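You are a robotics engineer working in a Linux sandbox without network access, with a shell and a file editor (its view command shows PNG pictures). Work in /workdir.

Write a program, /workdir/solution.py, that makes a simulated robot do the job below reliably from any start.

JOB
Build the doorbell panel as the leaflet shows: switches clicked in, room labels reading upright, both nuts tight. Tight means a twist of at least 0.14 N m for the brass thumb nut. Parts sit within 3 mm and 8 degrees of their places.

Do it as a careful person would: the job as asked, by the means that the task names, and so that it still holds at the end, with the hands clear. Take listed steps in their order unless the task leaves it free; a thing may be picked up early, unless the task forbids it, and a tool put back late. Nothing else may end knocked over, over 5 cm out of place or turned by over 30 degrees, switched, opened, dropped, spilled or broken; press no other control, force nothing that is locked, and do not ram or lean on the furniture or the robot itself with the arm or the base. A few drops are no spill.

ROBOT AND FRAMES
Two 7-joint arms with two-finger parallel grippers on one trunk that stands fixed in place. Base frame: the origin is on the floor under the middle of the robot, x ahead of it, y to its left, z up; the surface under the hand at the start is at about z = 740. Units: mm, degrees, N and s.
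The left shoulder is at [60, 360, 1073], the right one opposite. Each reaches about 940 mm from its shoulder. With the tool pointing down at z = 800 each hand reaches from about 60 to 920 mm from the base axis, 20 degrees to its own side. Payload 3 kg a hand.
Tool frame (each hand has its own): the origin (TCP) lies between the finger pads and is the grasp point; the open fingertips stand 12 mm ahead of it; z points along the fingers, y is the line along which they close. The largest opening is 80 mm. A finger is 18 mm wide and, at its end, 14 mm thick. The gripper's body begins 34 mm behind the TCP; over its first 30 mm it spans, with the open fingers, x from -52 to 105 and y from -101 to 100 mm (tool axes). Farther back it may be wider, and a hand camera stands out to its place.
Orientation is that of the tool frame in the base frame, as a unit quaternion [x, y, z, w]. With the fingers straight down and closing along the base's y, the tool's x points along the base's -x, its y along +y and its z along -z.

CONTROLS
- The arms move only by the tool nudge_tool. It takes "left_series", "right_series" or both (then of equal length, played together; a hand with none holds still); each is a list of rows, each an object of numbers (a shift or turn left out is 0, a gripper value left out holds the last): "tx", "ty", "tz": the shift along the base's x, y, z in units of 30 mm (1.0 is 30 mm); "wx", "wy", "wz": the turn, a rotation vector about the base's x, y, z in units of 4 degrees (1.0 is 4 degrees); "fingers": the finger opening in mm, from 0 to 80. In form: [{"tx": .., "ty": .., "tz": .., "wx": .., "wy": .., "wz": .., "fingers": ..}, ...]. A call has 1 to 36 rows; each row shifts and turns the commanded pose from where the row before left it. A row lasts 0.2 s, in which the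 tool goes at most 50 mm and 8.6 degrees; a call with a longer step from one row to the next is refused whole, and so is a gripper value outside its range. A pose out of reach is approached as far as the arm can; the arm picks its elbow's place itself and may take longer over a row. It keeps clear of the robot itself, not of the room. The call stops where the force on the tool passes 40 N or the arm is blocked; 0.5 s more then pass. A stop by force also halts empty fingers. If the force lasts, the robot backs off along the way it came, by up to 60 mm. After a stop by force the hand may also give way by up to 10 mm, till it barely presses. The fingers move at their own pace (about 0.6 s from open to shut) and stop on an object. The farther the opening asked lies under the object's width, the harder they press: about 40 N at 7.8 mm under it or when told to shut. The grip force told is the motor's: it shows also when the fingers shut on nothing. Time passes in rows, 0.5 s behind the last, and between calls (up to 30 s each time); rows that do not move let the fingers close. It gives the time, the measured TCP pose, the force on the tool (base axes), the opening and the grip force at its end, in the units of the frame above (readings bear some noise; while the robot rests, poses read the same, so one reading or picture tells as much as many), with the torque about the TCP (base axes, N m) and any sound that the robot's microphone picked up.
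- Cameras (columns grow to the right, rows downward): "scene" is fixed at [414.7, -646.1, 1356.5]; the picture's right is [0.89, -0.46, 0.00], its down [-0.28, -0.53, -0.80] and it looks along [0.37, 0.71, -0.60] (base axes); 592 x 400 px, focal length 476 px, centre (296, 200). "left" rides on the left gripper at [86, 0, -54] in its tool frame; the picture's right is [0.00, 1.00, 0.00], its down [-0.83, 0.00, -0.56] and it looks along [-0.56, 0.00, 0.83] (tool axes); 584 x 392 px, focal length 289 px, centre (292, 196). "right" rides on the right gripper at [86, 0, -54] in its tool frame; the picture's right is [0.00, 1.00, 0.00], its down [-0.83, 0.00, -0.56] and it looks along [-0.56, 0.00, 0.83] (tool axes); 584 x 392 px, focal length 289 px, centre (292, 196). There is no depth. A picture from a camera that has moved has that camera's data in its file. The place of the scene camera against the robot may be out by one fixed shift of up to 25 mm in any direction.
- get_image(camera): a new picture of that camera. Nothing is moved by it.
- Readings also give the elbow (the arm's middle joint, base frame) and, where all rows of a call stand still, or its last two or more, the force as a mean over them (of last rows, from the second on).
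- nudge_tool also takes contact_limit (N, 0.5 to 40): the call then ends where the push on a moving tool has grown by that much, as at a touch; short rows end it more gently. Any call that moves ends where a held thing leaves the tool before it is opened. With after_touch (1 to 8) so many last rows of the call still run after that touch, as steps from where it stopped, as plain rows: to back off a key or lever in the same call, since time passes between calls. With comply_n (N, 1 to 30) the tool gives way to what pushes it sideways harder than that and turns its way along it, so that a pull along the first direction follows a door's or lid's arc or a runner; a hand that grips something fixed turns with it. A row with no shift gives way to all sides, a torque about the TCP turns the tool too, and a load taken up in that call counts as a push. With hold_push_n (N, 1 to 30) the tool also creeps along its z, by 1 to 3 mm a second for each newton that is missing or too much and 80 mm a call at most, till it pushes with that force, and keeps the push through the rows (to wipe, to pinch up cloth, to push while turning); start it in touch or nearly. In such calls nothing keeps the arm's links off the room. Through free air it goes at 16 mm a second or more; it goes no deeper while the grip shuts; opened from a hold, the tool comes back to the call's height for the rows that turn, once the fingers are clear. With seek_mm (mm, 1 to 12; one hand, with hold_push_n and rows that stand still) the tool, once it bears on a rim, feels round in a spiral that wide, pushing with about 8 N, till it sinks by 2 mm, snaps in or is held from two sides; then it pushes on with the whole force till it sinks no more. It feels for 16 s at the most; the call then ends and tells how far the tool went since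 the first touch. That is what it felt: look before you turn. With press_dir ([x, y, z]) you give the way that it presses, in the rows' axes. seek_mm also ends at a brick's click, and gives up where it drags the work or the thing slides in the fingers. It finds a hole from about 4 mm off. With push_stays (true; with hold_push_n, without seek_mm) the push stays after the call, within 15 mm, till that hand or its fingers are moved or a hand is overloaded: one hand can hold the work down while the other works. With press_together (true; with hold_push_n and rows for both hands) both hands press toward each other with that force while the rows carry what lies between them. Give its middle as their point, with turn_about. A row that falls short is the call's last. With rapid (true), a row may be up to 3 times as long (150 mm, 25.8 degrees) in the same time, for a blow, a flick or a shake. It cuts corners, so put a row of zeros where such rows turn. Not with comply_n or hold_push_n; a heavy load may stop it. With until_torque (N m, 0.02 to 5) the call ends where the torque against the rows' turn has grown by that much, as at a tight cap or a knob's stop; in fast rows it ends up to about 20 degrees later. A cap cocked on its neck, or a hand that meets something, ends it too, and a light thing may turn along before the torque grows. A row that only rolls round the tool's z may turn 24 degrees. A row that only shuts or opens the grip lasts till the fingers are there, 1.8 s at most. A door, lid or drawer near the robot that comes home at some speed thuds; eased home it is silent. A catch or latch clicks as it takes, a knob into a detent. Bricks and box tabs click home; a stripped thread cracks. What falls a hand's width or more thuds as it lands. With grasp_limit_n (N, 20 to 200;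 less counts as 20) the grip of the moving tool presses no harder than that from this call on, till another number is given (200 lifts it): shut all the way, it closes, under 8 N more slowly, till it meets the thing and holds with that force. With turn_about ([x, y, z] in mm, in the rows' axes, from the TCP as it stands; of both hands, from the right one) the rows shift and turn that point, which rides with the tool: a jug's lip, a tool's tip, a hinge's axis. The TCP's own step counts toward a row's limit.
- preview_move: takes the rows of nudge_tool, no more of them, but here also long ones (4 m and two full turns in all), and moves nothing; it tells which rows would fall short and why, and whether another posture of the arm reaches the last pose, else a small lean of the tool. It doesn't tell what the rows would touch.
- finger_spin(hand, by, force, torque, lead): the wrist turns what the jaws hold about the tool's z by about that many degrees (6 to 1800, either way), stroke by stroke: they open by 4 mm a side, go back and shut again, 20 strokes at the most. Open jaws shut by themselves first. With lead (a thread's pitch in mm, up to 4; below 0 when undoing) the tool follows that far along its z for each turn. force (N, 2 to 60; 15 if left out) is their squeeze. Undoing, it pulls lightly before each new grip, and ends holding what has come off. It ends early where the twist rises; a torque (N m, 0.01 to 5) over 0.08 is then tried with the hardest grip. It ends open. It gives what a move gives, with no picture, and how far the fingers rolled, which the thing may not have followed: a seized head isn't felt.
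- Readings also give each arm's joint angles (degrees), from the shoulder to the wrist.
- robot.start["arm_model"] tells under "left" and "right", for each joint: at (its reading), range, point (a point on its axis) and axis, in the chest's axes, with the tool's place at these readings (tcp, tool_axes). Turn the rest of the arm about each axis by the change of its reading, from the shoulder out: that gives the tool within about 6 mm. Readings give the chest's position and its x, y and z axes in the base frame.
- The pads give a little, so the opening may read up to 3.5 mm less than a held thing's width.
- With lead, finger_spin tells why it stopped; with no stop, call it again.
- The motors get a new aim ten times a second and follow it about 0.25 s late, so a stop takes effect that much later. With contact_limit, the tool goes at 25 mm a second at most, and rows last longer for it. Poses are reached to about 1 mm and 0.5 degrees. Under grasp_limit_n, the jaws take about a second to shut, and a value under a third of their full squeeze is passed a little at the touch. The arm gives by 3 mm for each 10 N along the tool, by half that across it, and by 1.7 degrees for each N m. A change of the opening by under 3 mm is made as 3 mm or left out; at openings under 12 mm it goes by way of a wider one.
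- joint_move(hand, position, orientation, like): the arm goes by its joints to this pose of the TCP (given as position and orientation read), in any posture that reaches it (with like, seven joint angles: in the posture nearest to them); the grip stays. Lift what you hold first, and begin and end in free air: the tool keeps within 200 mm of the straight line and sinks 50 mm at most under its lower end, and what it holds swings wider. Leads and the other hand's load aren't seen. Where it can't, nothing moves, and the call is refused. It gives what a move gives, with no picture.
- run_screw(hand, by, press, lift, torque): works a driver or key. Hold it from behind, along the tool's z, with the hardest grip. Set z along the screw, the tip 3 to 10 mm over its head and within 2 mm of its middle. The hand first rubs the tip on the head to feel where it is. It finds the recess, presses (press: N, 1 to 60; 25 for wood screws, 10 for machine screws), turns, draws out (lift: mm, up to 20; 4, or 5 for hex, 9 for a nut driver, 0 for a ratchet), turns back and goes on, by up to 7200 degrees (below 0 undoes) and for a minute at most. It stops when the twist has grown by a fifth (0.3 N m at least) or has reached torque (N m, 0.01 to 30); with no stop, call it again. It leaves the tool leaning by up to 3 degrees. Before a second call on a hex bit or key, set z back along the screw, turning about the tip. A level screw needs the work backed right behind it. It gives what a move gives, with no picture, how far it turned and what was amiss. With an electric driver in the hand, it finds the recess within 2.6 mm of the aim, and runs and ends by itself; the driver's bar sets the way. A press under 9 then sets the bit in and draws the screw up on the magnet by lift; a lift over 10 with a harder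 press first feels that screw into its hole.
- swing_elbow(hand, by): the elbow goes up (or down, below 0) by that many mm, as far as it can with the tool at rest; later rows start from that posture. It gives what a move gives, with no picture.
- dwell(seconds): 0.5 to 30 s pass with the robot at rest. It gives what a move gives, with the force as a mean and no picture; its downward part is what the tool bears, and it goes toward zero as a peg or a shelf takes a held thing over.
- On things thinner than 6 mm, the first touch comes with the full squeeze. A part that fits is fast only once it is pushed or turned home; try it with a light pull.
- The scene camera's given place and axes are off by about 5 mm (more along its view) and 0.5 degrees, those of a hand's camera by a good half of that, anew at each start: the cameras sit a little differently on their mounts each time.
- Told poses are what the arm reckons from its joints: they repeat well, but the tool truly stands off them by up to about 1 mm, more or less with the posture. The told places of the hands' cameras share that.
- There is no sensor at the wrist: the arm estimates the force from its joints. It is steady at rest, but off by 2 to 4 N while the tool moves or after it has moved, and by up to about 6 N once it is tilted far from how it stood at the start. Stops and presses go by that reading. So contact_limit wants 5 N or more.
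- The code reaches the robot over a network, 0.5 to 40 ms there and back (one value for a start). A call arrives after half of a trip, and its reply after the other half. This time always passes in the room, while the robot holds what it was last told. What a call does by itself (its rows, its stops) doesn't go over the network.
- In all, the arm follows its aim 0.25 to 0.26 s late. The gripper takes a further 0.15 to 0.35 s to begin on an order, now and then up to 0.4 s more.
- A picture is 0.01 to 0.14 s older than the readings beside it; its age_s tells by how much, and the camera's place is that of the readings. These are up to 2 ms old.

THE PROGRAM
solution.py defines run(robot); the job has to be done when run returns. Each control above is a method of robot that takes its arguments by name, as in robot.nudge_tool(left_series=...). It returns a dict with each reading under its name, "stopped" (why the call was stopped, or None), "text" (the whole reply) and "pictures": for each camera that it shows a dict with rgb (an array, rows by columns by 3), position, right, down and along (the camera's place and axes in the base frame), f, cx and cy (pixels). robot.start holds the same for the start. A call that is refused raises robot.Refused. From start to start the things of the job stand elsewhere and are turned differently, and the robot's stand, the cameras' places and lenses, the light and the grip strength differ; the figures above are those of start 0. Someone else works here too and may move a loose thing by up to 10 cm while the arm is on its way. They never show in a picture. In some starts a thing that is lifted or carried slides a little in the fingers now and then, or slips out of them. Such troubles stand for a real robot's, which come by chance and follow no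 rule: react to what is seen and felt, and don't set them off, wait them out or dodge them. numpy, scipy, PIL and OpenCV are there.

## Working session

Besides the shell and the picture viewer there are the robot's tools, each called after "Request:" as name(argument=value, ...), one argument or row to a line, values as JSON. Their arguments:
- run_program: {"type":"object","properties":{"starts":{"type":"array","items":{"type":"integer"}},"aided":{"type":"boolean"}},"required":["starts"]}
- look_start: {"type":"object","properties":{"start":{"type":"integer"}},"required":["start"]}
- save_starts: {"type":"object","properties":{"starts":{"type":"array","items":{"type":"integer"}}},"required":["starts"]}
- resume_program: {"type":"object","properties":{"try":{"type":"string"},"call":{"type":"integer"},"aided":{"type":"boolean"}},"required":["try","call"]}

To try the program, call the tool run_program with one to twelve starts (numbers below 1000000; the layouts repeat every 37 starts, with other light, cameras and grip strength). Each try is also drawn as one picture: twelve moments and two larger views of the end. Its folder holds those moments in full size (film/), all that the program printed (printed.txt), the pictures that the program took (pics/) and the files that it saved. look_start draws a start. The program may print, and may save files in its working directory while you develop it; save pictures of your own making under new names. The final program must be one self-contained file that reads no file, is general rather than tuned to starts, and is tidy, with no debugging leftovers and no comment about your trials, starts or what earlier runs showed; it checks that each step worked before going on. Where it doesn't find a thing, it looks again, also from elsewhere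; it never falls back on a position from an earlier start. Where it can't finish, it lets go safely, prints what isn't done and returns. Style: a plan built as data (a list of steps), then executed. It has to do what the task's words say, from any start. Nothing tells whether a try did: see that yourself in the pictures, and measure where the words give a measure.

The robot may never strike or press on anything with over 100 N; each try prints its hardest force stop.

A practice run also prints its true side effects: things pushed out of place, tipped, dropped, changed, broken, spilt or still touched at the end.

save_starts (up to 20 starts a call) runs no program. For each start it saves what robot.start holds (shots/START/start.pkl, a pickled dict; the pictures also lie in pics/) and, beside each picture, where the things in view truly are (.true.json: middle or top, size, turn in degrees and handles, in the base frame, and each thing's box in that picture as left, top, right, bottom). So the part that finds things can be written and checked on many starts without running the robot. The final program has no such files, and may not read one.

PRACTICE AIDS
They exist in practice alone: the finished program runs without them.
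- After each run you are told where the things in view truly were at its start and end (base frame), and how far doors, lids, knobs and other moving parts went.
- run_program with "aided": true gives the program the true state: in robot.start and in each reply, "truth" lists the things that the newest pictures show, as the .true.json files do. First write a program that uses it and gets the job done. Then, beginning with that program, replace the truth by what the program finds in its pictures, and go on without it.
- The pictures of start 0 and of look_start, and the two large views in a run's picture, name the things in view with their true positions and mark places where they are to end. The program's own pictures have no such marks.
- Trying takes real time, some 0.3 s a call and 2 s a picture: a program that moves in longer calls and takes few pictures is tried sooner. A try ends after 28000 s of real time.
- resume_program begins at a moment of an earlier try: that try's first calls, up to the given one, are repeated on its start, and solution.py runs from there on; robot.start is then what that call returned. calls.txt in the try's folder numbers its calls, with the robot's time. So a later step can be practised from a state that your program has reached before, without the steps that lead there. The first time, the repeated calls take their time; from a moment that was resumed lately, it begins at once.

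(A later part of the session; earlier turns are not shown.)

```bash
cd /workdir && cat src/e_bench.py src/f_grips.py
```

```text
# ---------------------------------------------------------------- what is on the table

class Relief:
    """Heights of things on a raster of 1 mm, grown sideways by a margin. Behind x = back it rises steeply."""

    ORIGIN = np.array([350.0, -700.0])

    def __init__(self, things, margin=0, back=np.inf):
        self.heights = np.full((750, 1400), TABLE, np.float32)
        hulls = [apply(thing.pose, hull) for thing in things for hull in thing.kind.shape.hulls]
        for hull in sorted(hulls, key=lambda points: points[:, 2].max()):
            outline = cv2.convexHull(np.round((hull[:, :2] - self.ORIGIN)[:, ::-1] * 16).astype(np.int32))
            cv2.fillConvexPoly(self.heights, outline, float(hull[:, 2].max()), shift=4)
        self.heights = cv2.dilate(self.heights, cv2.getStructuringElement(cv2.MORPH_ELLIPSE, (2 * margin + 1,) * 2))
        behind = self.ORIGIN[0] + np.arange(len(self.heights)) - back
        self.heights[behind > 30] = TABLE + 1.7 * behind[behind > 30, None]

    def under(self, points):
        cells = np.clip(np.round(points[:, :2] - self.ORIGIN).astype(int), 0, np.array(self.heights.shape) - 1)
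        return self.heights[cells[:, 0], cells[:, 1]]

    def headroom(self, pose, points):
        """The least height above the relief of these points, given in the pose's frame."""
        points = apply(pose, points)
        return float((points[:, 2] - self.under(points)).min())


def footprint(kind, margin=0.0):
    x, y = np.abs(kind.shape.corners[:, :2]).max(0) + margin
    return patch((-x, x), (-y, y), 0, 4)


class Bench:
    """What the pictures have shown of the table and the things on it."""

    def __init__(self):
        self.plate = None       # pose of the back plate
        self.trays = []
        self.loose = []
        self.strays = set()     # names of parts of which one may lie tipped over, or on the plate
        self.mounted = []       # kinds and places, in the plate's frame
        self.edge = None        # the table's near edge: x = edge[0] + edge[1] * y
        self.back = np.inf      # the work lies before this x

    def panel(self):
        """The plate and what has been mounted on it."""
        if self.plate is None:
            return []
        return [Thing(BACK_PLATE, self.plate)] + [Thing(kind, self.plate @ place) for kind, place in self.mounted]

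    def covered(self):
        return any(kind is BELL_COVER for kind, _ in self.mounted)

    def relief(self, margin, without=None, doubt=0.0):
        """The heights of all that is known. The trays, seen from afar only, may stand off by the doubt."""
        trays = [replace(tray, pose=shifted(tray.pose, *shift))
                 for tray in self.trays for shift in set(product((-doubt, doubt), repeat=2))]
        things = self.panel() + trays + [thing for thing in self.loose if thing is not without]
        return Relief(things, margin, self.back)

    def inset(self, pose):
        """How far a pose lies behind the table's edge."""
        return pose[0, 3] - self.edge[0] - self.edge[1] * pose[1, 3]

    def floor(self, point):
        """Height of the table or the tray at a point."""
        inside = any((np.abs(apply(inverse(tray.pose), point)[:2]) < (129, 99)).all() for tray in self.trays)
        return TABLE + TRAY_FLOOR * inside

    def over_plate(self, point, margin=0.0):
        return self.plate is not None and bool(
            (np.abs(apply(inverse(self.plate), point)[:2]) < (128 + margin, 55 + margin)).all())

    def resting_places(self, view, kind, point):
        """Where a part could stand that the picture shows in the direction of this point."""
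        on_plate = [WOOD, DECK + 24] if self.covered() else [WOOD, DECK, LABEL_RIM - 1]
        for level in [0.0, TRAY_FLOOR] + on_plate * (kind.name in self.strays):
            foot = view.on_level(view.project(point), TABLE + level + 0.45 * kind.size[2])
            foot[2] = TABLE + level
            if self.over_plate(foot) if level in on_plate else foot[2] == self.floor(foot):
                if level in on_plate or not self.over_plate(foot):
                    yield frame(*foot)

    def measure(self, view, kind, pose, radius=4):
        """Looks for a loose part around a pose, and for a label also reads which way is up."""
        others = [thing.solid for thing in self.panel()] if self.over_plate(pose[:3, 3], 20) else ()
        turns = (0,) if not kind.period else (-8, -4, 0, 4, 8)
        thing = match(view, kind, pose, radius, turns, others)
        if kind in LABELS and not reads_upright(view, thing.pose):
            thing.pose = spun(thing.pose, 180)
        return thing

    def identify(self, view, kind, foot):
        """The best fit of a kind of part near a point on the ground, whichever way it is turned."""
        rough = [silhouette(view, kind, spun(foot, turn), 18) for turn in range(0, kind.period or 1, 10)]
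        best = best_of(rough)
        if best.quality < 0.1:
            return []
        if kind.tipped:
            poses = [thing.pose for thing in rough[::2] if thing.quality > 0.75 * best.quality]
        else:
            poses = [spun(best.pose, turn) for turn in ((0, 22.5, 45, 67.5) if kind is BELL_SWITCH else (0,))]
        return [best_of(self.measure(view, kind, pose) for pose in poses or [best.pose])]

    def notice(self, view):
        """Brings the list of loose small parts up to date with a picture."""
        above, found = Overhead(view, TABLE + 10, 2.0), []
        for kind, all_postures in SMALL_PARTS.items():
            mounted = [view.project(thing.corners).mean(0) for thing in self.panel() if thing.kind is kind]
            for pose in above.patches(kind, 8):
                size = 14 * view.focal / np.linalg.norm(pose[:3, 3] - view.eye)
                if all(np.linalg.norm(view.project(pose[:3, 3]) - pixel) > size for pixel in mounted):
                    for foot in self.resting_places(view, kind, pose[:3, 3]):
                        for posture in all_postures if kind.name in self.strays else [kind]:
                            found += self.identify(view, posture, foot)
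        found = [thing for thing in found if thing.quality > 0.3 and view.sees(thing.corners).all()
                 and thing.pose[0, 3] < self.back + 20]
        found += [thing for thing in self.loose if not self.is_gone(view, thing) and not any(
            other.kind.name == thing.kind.name and apart(thing.pose, other.pose) < 16 for other in found)]
        self.loose = []
        for thing in sorted(found, key=lambda entry: -entry.quality):
            if all(apart(thing.pose, other.pose) > 18 for other in self.loose):
                self.loose.append(thing)

    def is_gone(self, view, thing):
        """Whether the picture shows that a small part is no longer where it was."""
        return (thing.kind.small and view.sees(thing.corners, margin=3.0).all()
                and view.sees(thing.corners, [other.solid for other in self.panel()]).mean() > 0.4
                and silhouette(view, thing.kind, thing.pose, 6).quality < 0.12)

    def notice_large(self, views):
        """Finds the plate, the trays and the loose cover in overviews."""
        if self.covered():
            cover = best_of(thing for view in views for thing in find_large(view, BELL_COVER, TABLE + DECK))
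            if cover and cover.quality > 0.4:
                self.plate = on_table(cover.pose)
        else:
            plate = best_of(thing for view in views for thing in find_large(view, BACK_PLATE, TABLE))
            if plate and plate.quality > (0.25 if self.mounted else 0.36):
                self.plate = on_table(plate.pose)
            cover = best_of(thing for view in views for thing in find_large(view, BELL_COVER, TABLE + TRAY_FLOOR))
            if cover and cover.quality > 0.45:
                self.loose = [thing for thing in self.loose if thing.kind is not BELL_COVER] + [cover]
        for view in views:
            for tray in find_large(view, TEAL_TRAY, TABLE):
                if tray.quality > 0.42 and view.sees(tray.corners).mean() > 0.6:
                    self.trays = [other for other in self.trays if apart(other.pose, tray.pose) > 150]
                    self.trays.append(Thing(TEAL_TRAY, on_table(tray.pose)))

    def follow_plate(self, views):
        """Measures the plate, with all that is on it, anew in close pictures. Gives whether it did."""
        parts = [(PLATE, 0, 0)] + [(kind.shape, place[0, 3], place[2, 3]) for kind, place in self.mounted]
        panel, start = replace(BACK_PLATE, shape=joined(parts)), on_table(self.plate)
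        for radius, turns in ((4, (-1, 0, 1)), (15, range(-9, 10, 3))):
            seen = match(views[0], panel, start, radius, turns, height=0.3)
            if seen.quality > 0.3:
                self.plate, _ = fit(views, panel.shape, seen.pose, (5, 5, 0.3, 0.01, 0.01, 5), (), (2, 1.5, 1.5),
                                    on_table(seen.pose))
                return True
        return False


# ---------------------------------------------------------------- choosing grips and places

SPARE_REACH = 3.0       # mm that an arm must have to spare
SPARE_ROOM = 1.5        # mm that the gripper must keep above anything
TILT_RANGE = (-52, 34)  # how far the tool can tilt with its fingertips at the table
SLANTS = ((180, 34), (0, -52), (0, -44), (180, 26), (0, -26))      # turns and tilts for taking a fallen part


@dataclass
class Grip:
    """A way to take a thing, and where the thing is to go."""
    hand: Hand
    tool: np.ndarray
    width: float
    opening: float
    cost: float
    stop: np.ndarray = None     # the tool's pose where the thing is first set down again, if it has to be

    def fits(self, relief, tool):
        return (self.hand.margin(tool) > SPARE_REACH
                and relief.headroom(tool, underside(self.width, self.opening)) > SPARE_ROOM)


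def grips(hands, thing, tilts, any_way):
    """The ways to take a thing, the best first: square to it, or any way round."""
    kind, options = thing.kind, []
    offsets = (0, -4, 4) if kind.small else (0, -30, 30, -60, 60)
    for turn in range(0, 360, 15):
        yaw, width, skew = wrap(turn + heading(thing.pose) * bool(kind.period)), kind.width, 0
        if kind.period and turn % min(kind.period, 180):
            width, skew = np.ptp(kind.shape.corners @ frame(yaw=turn)[:3, 1]), 1 + abs(wrap(turn, 90))
        if skew and not (any_way and kind.small):
            continue
        for hand, tilt, slack, higher, offset in product(hands, tilts, (11, 7, 4), (0, 2, 4), offsets):
            cost = abs(yaw) / 30 + abs(tilt) / 2 + (11 - slack) / 2 + 2.5 * higher + 1.5 * abs(offset) ** 0.5 + skew
            rank = cost + hands.index(hand) - hand.outward * thing.pose[1, 3] / 300
            options.append((rank, cost, hand, yaw, width, tilt, slack, higher, offset))
    for _, cost, hand, yaw, width, tilt, slack, higher, offset in sorted(options, key=lambda option: option[0]):
        tool = tool_pose(*thing.pose[:3, 3], yaw, tilt)
        tool[:2, 3] += offset * tool[:2, 0] - 6.0 * tool[:2, 2]
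        tool[2, 3] += kind.tips + higher + TIP * np.cos(np.radians(tilt)) + 9 * abs(np.sin(np.radians(tilt)))
        yield Grip(hand, tool, round(width, 1), round(width + 2 * slack), cost)


def in_hand(thing, tool):
    """The thing's pose in the tool frame once the fingers have centred it and turned it square to them."""
    off = wrap(heading(thing.pose) - heading(tool), 90)
    alike = thing.kind.period in (0, 90)
    held = inverse(tool) @ frame(*thing.pose[:3, 3], heading(tool) if alike else heading(thing.pose) - off)
    held[1, 3] = 0.0
    return held


def tool_at(hand, kind, held, seat):
    """The tool's pose that brings a held thing to its seat, the way round that suits the wrist best."""
    turns = (0, 180) if kind.period in (0, 90) else (0,)
    return min((spun(seat, turn) @ inverse(held) for turn in turns), key=lambda tool: abs(wrap(heading(tool))))


def direct_grip(hands, thing, seat, relief):
    """The best grip with which one hand can take the thing and also put it into its seat."""
    for grip in grips(hands, thing, (0,), False):
        there = tool_at(grip.hand, thing.kind, in_hand(thing, grip.tool), seat)
        if grip.hand.margin(there) > SPARE_REACH and grip.fits(relief, grip.tool):
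            return grip
    return None


def free_spots(bench, thing, near):
    """Poses for the thing on flat ground with nothing close by, those nearest to a pose first."""
    relief = bench.relief(6, thing)
    ground = footprint(thing.kind, 14.0 if thing.kind.tipped else 2.0)
    spots = [frame(x, y, 0, heading(thing.pose)) for x in range(560, 860, 10) for y in range(-420, 421, 10)]
    for spot in sorted(spots, key=lambda pose: apart(pose, near)):
        spot[2, 3] = bench.floor(spot[:3, 3])
        if bench.inset(spot) > 50 and (np.abs(relief.under(apply(spot, ground)) - spot[2, 3]) < 1.5).all():
            yield spot


def slanting_grips(hands, thing, relief):
    """The ways to take a fallen part from its top side, each with how far the tool can then swing it back."""
    kind = thing.kind
    needed = kind.tipped - kind.righted.tipped
    up = turned([0, needed, 0])[:3, 2]
    turns = (0,) if kind.period else range(0, 360, 30)
    for (yaw, tilt), slack, turn, hand in product(SLANTS, (11, 6), turns, hands):
        pose, tool = spun(thing.pose, turn), tool_pose(0, 0, 0, yaw, tilt)
        tips = apply(tool, [(-9, 0, TIP), (9, 0, TIP)])
        z = 2.8 - tips[:, 2].min()
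        x = ((kind.shape.corners @ up).min() + 3.5 - (tips @ up).min() - z * up[2]) / up[0]
        grip = Grip(hand, pose @ shifted(tool, x, 0, z), kind.width, round(kind.size[1] + 2 * slack), 0)
        swing = min(needed, abs(tilt - TILT_RANGE[tilt < 0]))
        if swing > needed - 20 and grip.fits(relief, grip.tool):
            yield grip, pose, swing


def righting_grip(hands, bench, thing, relief):
    """A grip with which a fallen part can be swung back and set down on its next side."""
    spots = list(islice(free_spots(bench, thing, thing.pose), 0, 600, 3))
    for grip, pose, swing in islice(slanting_grips(hands, thing, relief), 6):
        swung = grounded(thing.kind.shape, turned([0, -swing, 0])) @ inverse(pose) @ grip.tool
        for spot, yaw in product(spots, (0, 45, -45, 90, -90)):
            stop = frame(*spot[:3, 3], yaw - heading(swung)) @ swung
            if grip.hand.margin(stop) > 15 and grip.fits(relief, stop):
                return replace(grip, stop=stop)
    return None


def relay_grip(hands, bench, thing, seat, relief):
    """The best grip with which the thing can be moved to where it can be righted, or taken for mounting."""
    able = [hand for hand in hands if hand.margin(tool_pose(*seat[:3, 3] + (0, 0, 20))) > SPARE_REACH]

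    def leads_on(spot):
        if thing.kind.tipped:
            return any(slanting_grips(hands, Thing(thing.kind, spot), roomy))
        if any(hand.margin(tool_pose(*spot[:3, 3] + (0, 0, 20))) > 20 for hand in able):
            onward = direct_grip(hands, Thing(thing.kind, spot), seat, relief)
            return onward is not None and onward.cost < 5
        return False

    tried, roomy = set(), bench.relief(8, thing)
    for grip in grips(hands, thing, range(-32, 33, 4), True):
        if grip.hand not in tried and grip.fits(relief, grip.tool):
            tried.add(grip.hand)
            held = inverse(thing.pose) @ grip.tool
            for spot, turn in product(free_spots(bench, thing, thing.pose), (0, 60, -60) if thing.kind.tipped else (0,)):
                if grip.fits(relief, spun(spot, turn) @ held) and leads_on(spun(spot, turn)):
                    return replace(grip, stop=spun(spot, turn) @ held)
    return None


def berth(hands, bench):
    """Where to slide the plate, along a free way, so that the hands reach its places."""
    relief, ground = Relief(bench.trays + bench.loose, 4), footprint(BACK_PLATE)
    near_end = -np.sign(bench.plate[0, 0])
    options = []
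    for along, across, turn in product(range(0, 261, 10), range(-40, 41, 10), range(-12, 13, 4)):
        goal = bench.plate @ frame(near_end * along, across, 0, turn)
        if bench.inset(goal) > 70:
            spare = np.array([[hand.margin(goal @ tool_pose(x, 0, 45) @ frame(yaw=90 + 90 * near_end)) for hand in hands]
                              for x in SWITCH_X + LABEL_X + STUD_X])
            cost = (20 * max(0, 12 - spare.max(1).min()) + 8 * (spare < 8).sum()
                    + max(0, 110 - bench.inset(goal)) / 3 + along / 20 + abs(across) / 3 + abs(turn) / 2)
            options.append((cost, goal))

    def crowding(pose):
        return (relief.under(apply(pose, ground)) > TABLE + 1).sum()

    for _, goal in sorted(options, key=lambda option: option[0]):
        step = step_between(bench.plate, goal)
        if all(crowding(stepped(bench.plate, t * step)) <= crowding(bench.plate) for t in np.linspace(0, 1, 20)):
            return goal
    return bench.plate
```

```bash
cd /workdir && cat src/g_skills.py
```

```text
# ---------------------------------------------------------------- skills

SAFE_HEIGHT = 835.0     # an empty hand passes over everything at this height
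LOOK_HEIGHT = 818.0
CARRY_HEIGHT = 772.0    # a load's foot passes over any loose part at this height
NUT_TORQUE = 0.14       # N m
FIRM_STROKES = 3        # a nut is tight once so many strokes in a row have met that twist
THREAD_PITCH = 1.0
AIM_OFFSETS = (0.0, 1.5, -1.5)      # a hand camera is least sure of a place along its view
OVERVIEWS = {"left": (595, 170, 1010), "right": (560, -170, 1010)}
OVERVIEW_SHIFTS = (0, 40, -40, 80)
CLOSER_VIEWS = [(680, 200, 930), (680, -200, 930), (670, 360, 930), (670, -360, 930), (690, 20, 930),
                (600, 250, 900), (600, -250, 900), (600, 0, 900), (760, 230, 900), (760, -230, 900)]


class Setback(Exception):
    """A step did not go as it should and may be tried again."""


class Miss(Setback):
    """A part that is still held did not go into its place."""


@dataclass
class Load:
    """A thing in a hand."""
    grip: Grip
    kind: Kind
    taken: np.ndarray       # its pose in the tool frame when the fingers closed
    held: np.ndarray        # and as last seen

    @property
    def hand(self):
        return self.grip.hand

    @property
    def thing(self):
        return Thing(self.kind, self.hand.pose @ self.held)


class Builder:
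    """Builds the panel with two hands, of which one works at a time."""

    def __init__(self, robot):
        self.robot = robot
        self.hands = [Hand(robot, "left"), Hand(robot, "right")]
        self.bench = Bench()
        self.parked, self.calibrated = set(), set()
        self.load = None
        self.home = None            # where the plate lay before it was drawn near

    # ---- moving and looking

    def _on_side(self, y):
        return self.hands[0 if y > 0 else 1]

    def _go(self, hand, goal, opening=None):
        """Moves an empty hand over the top of everything."""
        poses = []
        if apart(hand.aim, goal) > 12 or np.abs(step_between(hand.aim, goal)[3:]).max() > 10:
            if hand.aim[2, 3] < SAFE_HEIGHT - 1:
                hand.move(raised(hand.aim, SAFE_HEIGHT))
            poses = hand.route(hand.aim, raised(goal, SAFE_HEIGHT))
        if not hand.move(*poses, goal, opening=opening) or np.abs(step_between(hand.pose, goal)).max() > 6:
            raise Setback("the arm did not get where it was sent")

    def hand_for(self, tool):
        """A hand that reaches a pose, if possible the one that is at work already."""
        return max(self.hands, key=lambda hand: (min(hand.margin(tool), SPARE_REACH), hand not in self.parked))

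    def lower(self, hand, tool):
        """Brings the open fingers down around something."""
        if not hand.move(shifted(tool, z=12), tool, pace=6, contact_limit=8) and hand.pose[2, 3] > tool[2, 3] + 2:
            raise Setback("the fingers met something on their way down")

    def park(self, hand):
        if hand not in self.parked:
            self._go(hand, tool_pose(480, 400 * hand.outward, 980))
            self.parked.add(hand)

    def travel(self, hand, goal, opening=None):
        for other in self.hands:
            if other is not hand:
                self.park(other)
        self.parked.discard(hand)
        self._go(hand, goal, opening)

    def view_from(self, hand, x, y, z):
        """A picture from well above the table. The first good one also calibrates the camera."""
        self.travel(hand, tool_pose(x, y, z), 80)
        view = hand.look()
        if hand not in self.calibrated and hand.calibrate(view):
            self.calibrated.add(hand)
            view = hand.look()
        return view

    def look_from_above(self, hand, pose, height=860.0):
        goals = [tool_pose(pose[0, 3] - back, pose[1, 3], height) for back in range(0, 200, 10)]
        self.travel(hand, next((goal for goal in goals if hand.margin(goal) > 10), goals[-1]), 80)
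        return hand.look()

    def overview(self, shift=0.0):
        """Looks over the whole table with both hands."""
        views = []
        for hand in sorted(self.hands, key=lambda hand: hand in self.parked):
            x, y, z = OVERVIEWS[hand.side]
            views.append(self.view_from(hand, x - shift, y - shift * hand.outward, z))
        self.bench.notice_large(views)
        return views

    def survey(self):
        bench = self.bench
        for hand in self.hands:
            if hand.calibrate(hand.look()):
                self.calibrated.add(hand)
        for shift in OVERVIEW_SHIFTS:
            views = self.overview(shift)
            bench.edge = bench.edge or table_edge(views)
            if bench.edge and bench.plate is not None and len(bench.trays) == 2:
                break
        if not bench.edge or bench.plate is None:
            raise Setback("the back plate or the table's edge was not found")
        bench.back = max(thing.corners[:, 0].max() for thing in bench.panel() + bench.trays)
        for view in views:
            bench.notice(view)

    def find(self, kind):
        """A loose part of this kind, one that lies on the plate first. Looks around till it has one."""
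        bench = self.bench
        for number, point in enumerate(CLOSER_VIEWS + [None]):
            known = [thing for thing in bench.loose if thing.kind.name == kind.name]
            if known:
                return min(known, key=lambda thing: apart(thing.pose, bench.plate) - 3000 * min(thing.quality, 0.45)
                           - 500 * (kind.name in bench.strays and bench.over_plate(thing.pose[:3, 3], 30)))
            if kind is BELL_COVER and number < len(OVERVIEW_SHIFTS):
                self.overview(OVERVIEW_SHIFTS[number])
            elif kind is not BELL_COVER and point:
                bench.notice(self.view_from(self._on_side(point[1]), *point))
        raise Setback(f"no {kind.name} was found")

    def refind_plate(self, hand):
        """Measures the plate from close above, and searches the table for it if it is not where it was."""
        if not self.bench.follow_plate([self.look_from_above(hand, self.bench.plate)]):
            self.overview()
            if not self.bench.follow_plate([self.look_from_above(hand, self.bench.plate)]):
                raise Setback("the back plate was not found")

    # ---- sliding the plate

    def slide_plate(self, goal):
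        """Takes the panel by its nearest label socket, or by the cover there, and slides it to a pose."""
        bench = self.bench
        x = min(LABEL_X, key=lambda x: x * bench.plate[0, 0])
        width, tips = (56.4, DECK + 11) if bench.covered() else (46.6, DECK + 2.5)
        held = frame(x, 0, 0, 0 if bench.plate[0, 0] > 0 else 180) @ tool_pose(0, 0, tips + TIP)
        hand = max(self.hands, key=lambda hand: min(hand.margin(pose @ held) for pose in (bench.plate, goal)))
        before = bench.plate
        self.refind_plate(hand)
        if apart(before, bench.plate) > 20:
            raise Setback("the back plate has been moved")
        tool = on_table(bench.plate) @ held
        while hand.margin(tool) < SPARE_REACH and lean(tool) < 15:
            tool = tool @ turned([0, -2, 0])
        held = inverse(on_table(bench.plate)) @ tool
        end = on_table(goal) @ held
        path = [pose for pose in hand.path(tool, end, 5) if hand.margin(pose) > 0]
        self.travel(hand, shifted(tool, z=25), width + 20)
        if not path or not hand.move(tool, pace=10, contact_limit=8):
            raise Setback("the plate could not be taken")
        hand.jaws(0, grasp_limit_n=30)
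        if abs(hand.opening - width) < 4:
            lift = 5.0 if bench.covered() else 0.0      # its feet may hang over the table's edge
            hand.move(shifted(tool, z=lift), pace=2)
            hand.move(shifted(path[-1], z=lift), pace=10, contact_limit=20)
            hand.move(shifted(hand.aim, z=tool[2, 3] - hand.aim[2, 3]), pace=2)
            bench.plate = on_table(hand.pose @ inverse(held))
        hand.jaws(width + 20)
        self.refind_plate(hand)
        if not path or apart(bench.plate, path[-1] @ inverse(held)) > 12:
            raise Setback("the plate did not follow the hand")

    def draw_plate_near(self):
        goal = berth(self.hands, self.bench)
        if apart(self.bench.plate, goal) > 12:
            self.home = self.bench.plate if self.home is None else self.home
            self.slide_plate(goal)

    def put_plate_back(self):
        if self.home is not None:
            self.slide_plate(self.home)

    # ---- taking, carrying and setting down

    def choose(self, thing, seat):
        """The best grip for a thing. If there is none, the thing is struck off the list till it is seen again."""
        hands = sorted(self.hands, key=lambda hand: hand in self.parked)
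        for doubt in (3.0, 0.0):
            relief = self.bench.relief(2, thing, doubt)
            if thing.kind.tipped:
                grip = righting_grip(hands, self.bench, thing, relief)
            else:
                grip = direct_grip(hands, thing, seat, relief)
            grip = grip or relay_grip(hands, self.bench, thing, seat, relief)
            if grip:
                return grip
        self.bench.loose.remove(thing)
        return None

    def look_at(self, thing, grip):
        """Looks at a loose thing from above its grip. Gives the thing as it is now, or None if it is not there."""
        bench, hand = self.bench, grip.hand
        if thing.kind.tipped:
            view = self.look_from_above(hand, thing.pose, LOOK_HEIGHT)
        else:
            self.travel(hand, raised(shifted(grip.tool, z=45), LOOK_HEIGHT), min(80, grip.opening + 16))
            view = hand.look()
        bench.loose.remove(thing)
        radius, needed = (4, 0.17) if thing.kind.small else (8, 0.4)
        seen = bench.measure(view, thing.kind, thing.pose, radius)
        if seen.quality > needed:
            bench.loose.append(seen)
        bench.notice(view)
        return next((other for other in bench.loose
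                     if other.kind.name == thing.kind.name and apart(other.pose, thing.pose) < 18), None)

    def grasp(self, thing, grip):
        """Closes the fingers on a thing after a last look at it. Gives whether it was still there."""
        bench, hand, kind = self.bench, grip.hand, thing.kind
        self.travel(hand, shifted(grip.tool, z=24), grip.opening)
        view = hand.look()
        seen = match(view, kind, thing.pose, 3, (-2, 0, 2) if kind.period else (0,))
        if seen.quality < 0.25 or apart(seen.pose, thing.pose) > 4:
            if kind is BELL_COVER or bench.is_gone(view, thing):
                bench.loose.remove(thing)
                return False
            seen = thing
        self.lower(hand, shifted(grip.tool, *(seen.pose - thing.pose)[:2, 3]))
        hand.jaws(0, grasp_limit_n=kind.squeeze)
        bench.loose.remove(thing)
        as_expected = -4 < hand.opening - grip.width < 2
        if not (as_expected or grip.stop is not None and 12 < hand.opening < grip.opening - 5):
            hand.jaws(grip.opening)
            bench.strays.add(kind.name)
            raise Setback(f"the fingers did not close on the {kind.name}")
        held = in_hand(seen, hand.pose)
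        self.load = Load(grip if as_expected else replace(grip, width=hand.opening), kind, held, held)
        return True

    def check_hold(self):
        """Raises a setback, after looking where it went, if the load has left the fingers."""
        load = self.load
        if load.hand.opening < load.grip.width - 5 or "left the tool" in (load.hand.reply.get("stopped") or ""):
            self.load, fell = None, load.thing.pose
            self.bench.strays.add(load.kind.name)
            load.hand.rise()
            self.bench.notice(self.look_from_above(load.hand, fell))
            raise Setback(f"the {load.kind.name} slipped out of the fingers")

    def carry(self, goal):
        """Takes the load to a tool pose, no higher than the things on the way ask for."""
        load, hand = self.load, self.load.hand
        relief = self.bench.relief(5)
        points = np.vstack([underside(load.grip.width, load.grip.width), apply(load.held, footprint(load.kind)),
                            apply(load.held, load.kind.shape.corners)])
        route = hand.route(hand.aim, goal)
        height = max(pose[2, 3] + max(0.0, 3 - relief.headroom(pose, points))
                     for start, end in zip([hand.aim] + route, route) for pose in hand.path(start, end, 5))
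        way = max(apart(hand.aim, goal), np.linalg.norm(step_between(hand.aim, goal)[3:]))
        if way > 15:
            height = max(height + 2, CARRY_HEIGHT + hand.pose[2, 3] - load.thing.pose[2, 3])
        legs = [(goal, 12)]
        if way > 3:
            legs = [(raised(hand.aim, height), 12)] + [(raised(pose, height), 20) for pose in route] + legs
        for pose, pace in legs:
            if np.abs(step_between(hand.aim, pose)).max() > (0.4 if pose is goal else 2.0):
                arrived = hand.move(pose, pace=pace)
                self.check_hold()
                if not arrived:
                    raise Setback(f"the {load.kind.name} met something on its way")

    def inspect_load(self, view):
        """Measures how the load sits in the fingers, where it may have slid. Gives whether it sits level."""
        load = self.load
        taken, spread = view.tool @ load.taken, (0.5, 0.5, 1, 0.01, 0.01, 1 if load.kind.period else 0.01)
        fits = [fit([view], load.kind.shape, shifted(taken, z=-slide), spread, reaches=(3, 2, 1.5, 1.5))
                for slide in np.arange(-1.5, 8, 1.5)]
        pose, share = max(fits, key=lambda result: result[1] - 0.03 * abs(result[0][2, 3] - taken[2, 3]))
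        load.held = inverse(view.tool) @ pose
        return share > 0.4

    def let_go(self):
        load, self.load = self.load, None
        load.hand.jaws(load.grip.width + 12)
        load.hand.rise()

    def set_down(self, tool):
        """Sets the load on the ground at a tool pose. A fallen part that is swung back there stays on its next side."""
        load, hand = self.load, self.load.hand
        self.carry(shifted(tool, z=7))
        hand.move(shifted(tool, z=-1), pace=2, contact_limit=5)
        self.check_hold()
        pose, middle = load.thing.pose, load.thing.corners.mean(0)
        kind = load.kind.righted if lean(pose) > 30 else load.kind
        self.bench.loose.append(Thing(kind, frame(*middle[:2], self.bench.floor(middle), heading(pose))))
        self.let_go()

    def fetch(self, kind, place):
        """Takes a part of this kind in such a way that the hand can bring it to its place."""
        for _ in range(12):
            thing = self.find(kind)
            first = self.choose(thing, self.bench.plate @ place)
            thing = first and self.look_at(thing, first)
            grip = thing and self.choose(thing, self.bench.plate @ place)
            if grip and grip.hand is first.hand and self.grasp(thing, grip):
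                if grip.stop is None:
                    return
                self.set_down(grip.stop)
        raise Setback(f"no {kind.name} could be taken")

    # ---- mounting

    def align(self, place):
        """Brings the load just over its place. Gives the tool's pose at which it will be seated."""
        load, hand, bench = self.load, self.load.hand, self.bench
        above = load.kind.entry + 6

        def seated():
            return tool_at(hand, load.kind, load.held, bench.plate @ place)

        for _ in range(4):
            views, goal = [], seated()
            for aside in (-60, 60) if load.kind is BELL_COVER else (0,):
                self.carry(shifted(goal @ frame(y=aside), z=above))
                views.append(hand.look())
            if not self.inspect_load(views[-1]):
                raise Setback(f"the {load.kind.name} sits askew in the fingers")
            if not bench.follow_plate([view.behind((load.kind.shape, view.tool @ load.held)) for view in views]):
                raise Setback("the back plate is not where it was")
            if np.abs(step_between(goal, seated())).max() < 2.0:
                break
        self.carry(shifted(seated(), z=above - 2))
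        return seated()

    def insert(self, seat):
        """Lowers the load into its seat, feeling for the opening if it bears on the rim."""
        hand, kind = self.load.hand, self.load.kind

        def is_high():
            self.check_hold()
            return hand.pose[2, 3] > seat[2, 3] + 2.0

        hand.move(shifted(seat, z=0.3), pace=3 if kind is BELL_COVER else 2, contact_limit=6)
        if is_high():
            hand.press(7, comply_n=2)
        if is_high():
            hand.rub(7, 1.8)
        if is_high():
            raise Miss(f"the {kind.name} did not go down into its place")

    def click_in(self, seat):
        """Presses a switch into its socket till it snaps."""
        hand = self.load.hand

        def on_rim():
            self.check_hold()
            return hand.pose[2, 3] > seat[2, 3] + 2.4

        hand.move(shifted(seat, z=0.5), pace=2, contact_limit=6)
        if on_rim():
            hand.rub(6, 1.6)
        for force in (12, 20, 30, 30):
            if not hand.heard("snap") and not (on_rim() and force > 12):
                hand.press(force, comply_n=2)
        if not hand.heard("snap") and hand.pose[2, 3] > seat[2, 3] + 0.5:
            raise Miss("the switch did not click in")

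    def free_sweep(self, hand, tool, opening):
        """How far the open fingers can roll either way round a nut without touching the buttons."""
        relief = Relief([thing for thing in self.bench.panel() if thing.kind is not THUMB_NUT], 4)
        grip = Grip(hand, tool, THUMB_NUT.width, opening, 0.0)
        return [way * next((angle - 2 for angle in range(2, 71, 2) if not grip.fits(relief, spun(tool, way * angle))), 70)
                for way in (1, -1)]

    def tighten(self, x):
        """Runs a nut down its stud with a light grip, then twists it with the hardest one till it is tight."""
        bench, opening = self.bench, THUMB_NUT.width + 9

        def around_nut():
            return tool_pose(*apply(on_table(bench.plate), [x, 0, NUT_SEAT + 5 + TIP]), wrap(heading(bench.plate), 180))

        hand = self.hand_for(around_nut())
        self.travel(hand, shifted(around_nut(), z=20), opening + 12)
        if not bench.follow_plate([hand.look()]):
            raise Setback("the back plate is not where it was")
        tool = around_nut()
        first, last = self.free_sweep(hand, tool, opening)
        sweep, start = first - last, spun(tool, first)
        if sweep < 30:
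            raise Setback("there is no room to turn the nut")
        self.lower(hand, tool)
        hand.jaws(opening)
        strokes = 36 // (2 + 2 * len(rolling(sweep)))
        for _ in range(int(np.ceil(360 * (NUT_START - NUT_SEAT) / THREAD_PITCH / sweep / strokes))):
            hand.move(start, opening=opening)
            hand.spin(sweep, strokes, 20)
        firm = 0
        for _ in range(20):
            hand.move(start, opening=opening)
            firm = firm + 1 if hand.twist(min(sweep, 60), NUT_TORQUE + 0.01) else 0
            if firm == FIRM_STROKES:
                break
        hand.move(tool, opening=opening + 6)
        hand.rise()
        bench.mounted = [(kind, frame(x, 0, NUT_SEAT) if kind is THUMB_NUT and place[0, 3] == x else place)
                         for kind, place in bench.mounted]
        if firm < FIRM_STROKES or not self.sits(hand, THUMB_NUT, frame(x, 0, NUT_SEAT)):
            raise Setback("the nut is not tight on the cover")

    def sits(self, hand, kind, place):
        """Looks whether a mounted part is in its place, from a second point if the first leaves doubt."""
        bench = self.bench
        for close in (True, False):
            view = hand.look() if close else self.look_from_above(hand, bench.plate @ place)
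            bench.follow_plate([view])
            due = bench.plate @ place
            others = [thing.solid for thing in bench.panel() if thing.kind is not kind or apart(thing.pose, due) > 1]
            pose, share = fit([view], kind.shape, due, (1, 1, 1, 0.01, 0.01, 0.01), others, (3, 2, 1.5))
            if share > 0.6 and np.abs(step_between(due, pose)).max() < 2.5:
                return True
        return False

    def mount(self, kind, x, height, fasten):
        """Fetches a part, fastens it in its place on the plate and checks it."""
        place = frame(x, 0, height)
        above = tool_pose(*apply(self.bench.plate, [x, 0, height + 20]))
        if self.hand_for(above).margin(above) < SPARE_REACH:
            self.draw_plate_near()
        self.fetch(kind, place)
        hand = self.load.hand
        for offset in AIM_OFFSETS:
            try:
                fasten(self, self.align(shifted(place, x=offset)))
                break
            except Miss:
                hand.rise()
                if offset == AIM_OFFSETS[-1]:
                    raise
        self.let_go()
        self.bench.mounted.append((kind, place))
        if not self.sits(hand, kind, place):
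            self.bench.mounted.pop()
            self.bench.strays.add(kind.name)
            self.bench.notice(hand.look())
            raise Setback(f"the {kind.name} is not seen in its place")

    def unload(self):
        """Sets the load down on free ground near where it was taken; failing that, on what is right under it."""
        load, relief = self.load, self.bench.relief(2)
        lying = Thing(load.kind, load.grip.tool @ load.held)
        stops = (shifted(load.grip.tool, *(spot - lying.pose)[:3, 3])
                 for spot in free_spots(self.bench, lying, lying.pose))
        try:
            self.set_down(next((stop for stop in stops if load.grip.fits(relief, stop)), load.grip.tool))
        finally:
            if self.load:
                load.hand.move(shifted(load.hand.aim, z=TABLE - load.thing.pose[2, 3]), pace=4, contact_limit=6)
                self.bench.strays.add(load.kind.name)
                self.let_go()

    def recover(self):
        """Puts down whatever is held and looks at the plate again."""
        if self.load:
            self.unload()
        if self.bench.plate is not None:
            self.refind_plate(min(self.hands, key=lambda hand: hand in self.parked))

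    def withdraw(self):
        for hand in self.hands:
            self.park(hand)
```

```bash
cd /workdir && cat src/h_plan.py devwrap.py build.py; ls runs/029_start35 runs/029_start35/film; cat lk.py
```

```text
# ---------------------------------------------------------------- the plan

@dataclass(frozen=True)
class Step:
    name: str
    action: object
    arguments: tuple = ()
    vital: bool = True      # the later steps cannot be done without it


PLAN = [
    Step("find the parts", Builder.survey),
    Step("draw the back plate within reach", Builder.draw_plate_near),
    *[Step(f"click in switch {number}", Builder.mount, (BELL_SWITCH, x, DECK, Builder.click_in))
      for number, x in enumerate(SWITCH_X, 1)],
    *[Step(f"set the {kind.name} upright", Builder.mount, (kind, x, DECK, Builder.insert))
      for kind, x in zip(LABELS, LABEL_X)],
    *[Step(f"set button {number}", Builder.mount, (BELL_BUTTON, x, BUTTON_SEAT, Builder.insert))
      for number, x in enumerate(SWITCH_X, 1)],
    Step("put the cover on", Builder.mount, (BELL_COVER, 0.0, DECK, Builder.insert)),
    *[step for number, x in enumerate(STUD_X, 1) for step in (
        Step(f"set nut {number} on its stud", Builder.mount, (THUMB_NUT, x, NUT_START, Builder.insert)),
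        Step(f"tighten nut {number}", Builder.tighten, (x,), vital=False))],
    Step("slide the panel back to where the plate lay", Builder.put_plate_back),
]
ATTEMPTS = 5


def attempt(builder, action, *arguments):
    """Gives None if the action went through, else what went wrong."""
    try:
        action(builder, *arguments)
    except (Setback, builder.robot.Refused, ValueError, cv2.error) as trouble:
        return str(trouble)
    return None


def carry_out(builder, step):
    """Tries a step, a few times at most, till it goes through. Gives whether it did."""
    for _ in range(ATTEMPTS):
        trouble = attempt(builder, step.action, *step.arguments)
        if trouble is None:
            return True
        print(f"{step.name}: {trouble}")
        attempt(builder, Builder.recover)
    return False


def run(robot):
    builder = Builder(robot)
    undone = [step.name for step in PLAN]
    for step in PLAN:
        if carry_out(builder, step):
            undone.remove(step.name)
        elif step.vital:
            break
    attempt(builder, Builder.withdraw)
    print("Not done: " + "; ".join(undone) if undone else "The doorbell panel is built.")
import pickle as _pk, builtins as _bi
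_tf=open('trace.txt','w')
def _p(*a): _bi.print(*a,file=_tf,flush=True)
def print(*a): _bi.print(*a); _p('PRINT',*a)
def _show(T): return '('+' '.join(f'{v:.2f}' for v in np.r_[T[:3,3],heading(T),lean(T)])+')'
def _fmt(v):
    if isinstance(v,np.ndarray): return _show(v) if v.shape==(4,4) else str(np.round(v,2).tolist()) if v.size<9 else '[..]'
    if isinstance(v,(float,np.floating)): return f'{v:.2f}'
    if isinstance(v,(tuple,list)): return '['+', '.join(map(_fmt,v[:8]))+']'
    for a in('name','side'):
        if hasattr(v,a): return getattr(v,a)+(_show(v.pose) if a=='name' and hasattr(v,'pose') else '')
    if hasattr(v,'kind') and hasattr(v,'pose'): return v.kind.name+str(v.kind.tipped or '')+_show(v.pose)
    if isinstance(v,Grip): return f'{v.hand.side}{_show(v.tool)} o{v.opening:.0f} c{v.cost:.1f}'+('' if v.stop is None else ' via'+_show(v.stop))
    if type(v).__name__=='Shape': return [k for k,s in globals().items() if s is v][:1][0] if any(s is v for s in globals().values()) else 'shape'
    return str(v) if isinstance(v,(int,str,bool,np.bool_,type(None))) else type(v).__name__
def _trace(f,name,args=True):
    def g(*a,**k):
        if args is True: _p('>',name,*[_fmt(x) for x in a[1:]])
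        try: r=f(*a,**k)
        except Exception as e: _p('<',name,'RAISED',repr(e)); raise
        if r is not None or args is not True: _p('<',name,_fmt(a[1]) if args=='one' else '',_fmt(r))
        return r
    return g
for _c in('Builder',):
    if _c in globals():
        for _n,_f in list(vars(globals()[_c]).items()):
            if callable(_f) and not _n.startswith('_') and _n not in('park','travel','check_hold','carry','find','view_from','look_from_above','fetch','let_go','inspect_load','sits','choose','look_at'): setattr(globals()[_c],_n,_trace(_f,_n))
match=_trace(match,'   match','one') if False else match
def _after(f,name,show):
    def g(*a,**k):
        r=f(*a,**k); _p('    ',name,show(a,r)); return r
    return g
Bench.notice=_after(Bench.notice,'notice',lambda a,r:' '.join(f'{t.kind.name[:3]}{t.kind.tipped or str()}{np.round(t.pose[:3,3]).astype(int).tolist()}q{t.quality:.2f}' for t in a[0].loose).replace(', ',','))
Bench.follow_plate=_after(Bench.follow_plate,'plate',lambda a,r:_show(a[0].plate)+f' q{_last[0].quality:.2f} sh{_sh[0]:.2f}')
_f=fit; _sh=[0]
_po=[None]
_all=[]
def fit(*a,**k): r=_f(*a,**k); _sh[0]=r[1]; _po[0]=r[0]; _all.append(r); del _all[:-9]; return r
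_il=Builder.inspect_load
def _il2(s,v):
    r=_il(s,v); p=v.tool@s.load.held; _po[0],_sh[0]=min(_all,key=lambda x:np.abs(x[0]-p).max()); return r
Builder.inspect_load=_il2
_j=judged; _last=[None]
def judged(*a,**k): _last[0]=_j(*a,**k); return _last[0]
Builder.choose=_after(Builder.choose,'choose',lambda a,r:_fmt(a[1])+' '+_fmt(r))
for _n in('inspect_load','sits','grasp'): setattr(Builder,_n,_after(getattr(Builder,_n),_n,lambda a,r:f'q{_last[0].quality:.2f} sh{_sh[0]:.2f} '+_show(_po[0])+(' held'+_show(a[0].load.held) if a[0].load else ' rel'+_show(inverse(a[0].bench.plate)@_po[0]))))
Hand.twist=_after(Hand.twist,'twist',lambda a,r:int(r))
PLAN=[Step(s.name,getattr(Builder,s.action.__name__),s.arguments,s.vital) for s in PLAN]
class _Rec:
    def __init__(s,robot):
        s.r=robot; s.start=robot.start; s.Refused=robot.Refused; s.log=[('start',{},s.strip(robot.start))]; s.n=0
    def strip(s,o):
        o=dict(o); o['pictures']={k:{a:(cv2.imencode('.png',b,[16,1])[1].tobytes() if a=='rgb' else b) for a,b in v.items()} for k,v in o.get('pictures',{}).items()}; return o
    def __getattr__(s,name):
        def call(**kw):
            s.n+=1
            if s.n>900: raise RuntimeError('too many calls')
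            try: o=getattr(s.r,name)(**kw)
            except s.r.Refused as e:
                _p(f'   #{s.n} {name} REFUSED {e}'); s.log.append((name,kw,str(e))); raise
            s.log.append((name,kw,s.strip(o)))
            if name=='preview_move': _p(f'   #{s.n} preview',o['text'][:300])
            elif name=='get_image': _p(f'   #{s.n} look')
            else:
                h=kw.get('hand') or ('left' if 'left_series' in kw else 'right' if 'right_series' in kw else getattr(s,'h','left')); s.h=h
                opt={k:v for k,v in kw.items() if 'series' not in k and k!='hand'}
                std=('left_','right_','chest','clock','left joints','right joints','left joint','right joint')
                extra=[l.replace('; the commanded pose','|').split('|')[0] for l in o['text'].split('\n') if not l.startswith(std)]
                _p(f"   #{s.n} t{o['clock']} {name[:5]} {h[0]} {o[h+'_position']} F{o[h+'_ft_force']}{' T'+str(o[h+'_wrist_torque'][2]) if 'until_torque' in kw else ''} w{o[h+'_gripper_width']} g{o[h+'_grip_force']}",opt or '',' | '.join(extra)[:300])
            return o
        return call
    def save(s): _pk.dump(s.log,open('log.pkl','wb'))
_run=run
def run(robot):
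    r=_Rec(robot)
    try: _run(r)
    except Exception:
        import traceback; _p(traceback.format_exc()); raise
    finally: r.save()
import sys,glob
parts=sorted(glob.glob('/workdir/src/*.py'))
txt=''.join(open(p).read() for p in parts)
open('/workdir/core.py','w').write(txt)
for extra in sys.argv[1:]: txt+='\n\n'+open(extra).read()
open('/workdir/solution.py','w').write(txt)
runs/029_start35:
calls.txt
film
film.png
log.pkl
pics
printed.txt
solution.py
trace.txt

runs/029_start35/film:
00_0s.png
01_49s.png
02_74s.png
03_101s.png
04_130s.png
05_163s.png
06_222s.png
07_280s.png
08_352s.png
09_444s.png
10_572s.png
11_728s.png
# lk.py RUN cols scale callnumbers...  -> v/a.png
import sys
from ds import *
log=load(sys.argv[1]); ims=[]
for n in sys.argv[4:]:
    o=dec(log[int(n)][2]); ims.append(np.clip((list(o['pictures'].values())[0]['rgb'][:,:,::-1]/255.)**.7*255,0,255).astype(np.uint8).copy())
mont(ims,'v/a.png',int(sys.argv[2]),float(sys.argv[3]),sys.argv[4:])
```

```bash
cd /workdir && grep -n "mount cover" runs/029_start35/trace.txt | head -3; awk '/> mount cover/{f=1} f' runs/029_start35/trace.txt | head -70 | cut -c1-260
```

```text
359:> mount cover 0.00 21.00 function
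395:> mount cover 0.00 21.00 function
433:> mount cover 0.00 21.00 function
> mount cover 0.00 21.00 function
> hand_for (656.24 -7.97 781.50 -0.00 0.00)
< hand_for  left
     choose cover(722.31 -255.89 744.85 -5.35 0.00) right(722.31 -255.89 767.85 -5.35 0.00) o78 c0.2
   #192 t345.2 nudge l [479.2, 400.2, 979.6] F[-0.3, -0.1, -1.1] w30.0 g0.1  
   #193 t348.2 nudge r [721.1, -255.4, 817.0] F[0.8, 1.1, 0.6] w79.9 g0.0  
   #194 look
     notice cov[723,-256,744]q0.96 nut[821,258,744]q0.66 nut[820,179,744]q0.62
     choose cover(723.46 -256.16 743.70 -5.49 0.00) right(723.46 -256.16 766.70 -5.49 0.00) o78 c0.2
> grasp cover(723.46 -256.16 743.70 -5.49 0.00) right(723.46 -256.16 766.70 -5.49 0.00) o78 c0.2
   #195 t352.4 nudge r [723.0, -256.1, 790.4] F[0.8, 0.0, 1.0] w79.9 g0.0  
   #196 look
> lower right (723.51 -256.08 766.70 -5.49 0.00)
   #197 t354.1 nudge r [723.3, -255.9, 766.6] F[-0.3, -1.1, 0.8] w79.9 g0.0 {'contact_limit': 8} 
   #198 t355.9 nudge r [723.2, -256.0, 766.7] F[-0.8, -0.8, 0.6] w55.8 g47.0 {'grasp_limit_n': 200} 
< grasp  True
     grasp q0.97 sh1.00 (723.51 -256.08 743.74 -5.44 0.00) held(-0.27 0.00 22.96 -0.00 0.11)
> align (0.00 0.00 21.00 -0.00 0.00)
   #199 t357.7 nudge r [723.2, -255.8, 826.6] F[0.4, -1.7, -1.8] w55.8 g46.7  
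   #200 t363.4 nudge r [658.2, 51.5, 825.8] F[-0.7, -1.7, -0.7] w55.8 g46.7  
   #201 t364.4 nudge r [658.1, 50.9, 824.5] F[-0.5, -0.9, -0.2] w55.8 g46.9  
   #202 look
   #203 t365.4 nudge r [658.2, 51.3, 826.8] F[-0.7, -1.0, -1.4] w55.8 g46.1  
   #204 t367.4 nudge r [655.2, -68.3, 827.0] F[0.5, -0.7, 0.4] w0.0 g32.1  stopped in row 7 (right hand): the held thing left the tool
   #205 t368.5 nudge r [655.3, -68.6, 874.7] F[0.4, -0.7, 0.6] w0.0 g32.0  
   #206 t374.2 nudge r [655.1, -68.2, 861.1] F[0.1, -1.0, 1.5] w79.5 g0.1  
   #207 look
     notice nut[821,258,744]q0.66 nut[820,179,744]q0.62
< align RAISED Setback('the cover slipped out of the fingers')
< mount RAISED Setback('the cover slipped out of the fingers')
PRINT put the cover on: the cover slipped out of the fingers
> recover
> refind_plate right
   #208 t378.1 nudge r [656.8, -8.0, 860.1] F[-0.8, -1.8, 0.7] w79.5 g0.2  
   #209 look
     plate (658.05 -13.72 739.91 175.93 0.00) q0.52 sh0.78
> mount cover 0.00 21.00 function
> hand_for (658.04 -13.73 780.91 -0.00 0.00)
< hand_for  right
> overview 0
   #210 t380.8 nudge r [559.6, -170.0, 1009.8] F[-0.1, 0.1, -0.2] w79.5 g0.1  
   #211 look
   #212 t383.4 nudge r [480.0, -400.2, 980.1] F[-0.4, -1.3, 1.1] w79.5 g0.1  
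   #213 t385.9 nudge l [594.5, 168.5, 1010.8] F[0.1, 1.0, 0.0] w79.9 g0.1  
   #214 look
< overview  [View, View]
> overview 40
   #215 t398.4 nudge l [555.0, 129.6, 1010.4] F[0.0, 0.8, 0.5] w79.9 g0.1  
   #216 look
   #217 t401.1 nudge l [479.9, 399.7, 980.5] F[0.0, -1.7, 0.1] w79.9 g0.2  
   #218 t403.7 nudge r [519.3, -129.3, 1010.1] F[-0.3, -0.8, -0.2] w79.5 g0.0  
   #219 look
< overview  [View, View]
> overview -40
   #220 t420.0 nudge r [600.0, -209.8, 1009.4] F[0.0, -0.9, 0.7] w79.5 g0.1  
   #221 look
   #222 t422.4 nudge r [479.9, -400.0, 979.8] F[-0.1, -1.2, -0.2] w79.5 g0.0  
   #223 t425.0 nudge l [635.0, 209.5, 1010.0] F[0.1, 0.3, 1.2] w79.9 g0.1  
   #224 look
< overview  [View, View]
> overview 80
   #225 t441.4 nudge l [515.3, 89.8, 1010.2] F[1.0, 0.1, 0.6] w79.9 g0.0  
   #226 look
   #227 t444.2 nudge l [480.2, 399.3, 980.3] F[2.5, 0.0, 1.3] w79.9 g0.1  
   #228 t446.9 nudge r [480.0, -89.7, 1008.9] F[-1.3, -1.1, 0.4] w79.5 g0.0  
   #229 look
< overview  [View, View]
< mount RAISED Setback('no cover was found')
PRINT put the cover on: no cover was found
> recover
```

View /workdir/runs/029_start35/film.png

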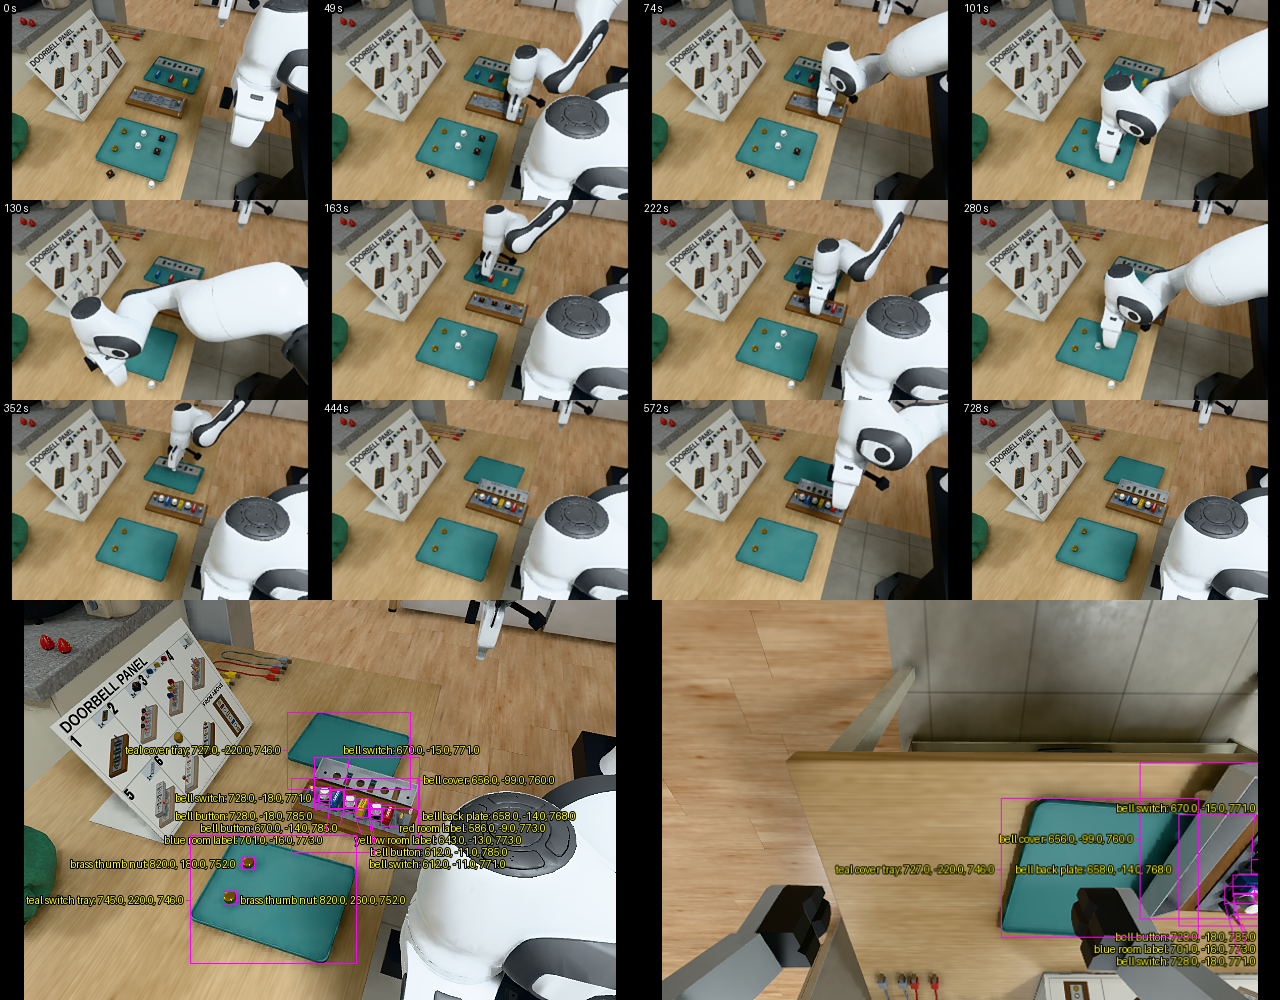

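```bash
cd /workdir && python3 lk.py runs/029_start35 2 1.1 202 207 209 211 214 221
```

```text
Traceback (most recent call last):
  File "/workdir/lk.py", line 4, in <module>
    log=load(sys.argv[1]); ims=[]
  File "/workdir/ds.py", line 10, in load
    def load(run): return pickle.load(open(glob.glob(f'/workdir/runs/{run}')[0]+'/log.pkl','rb'))
                                           ~~~~~~~~~~~~~~~~~~~~~~~~~~~~~~~~~^^^
IndexError: list index out of range
```

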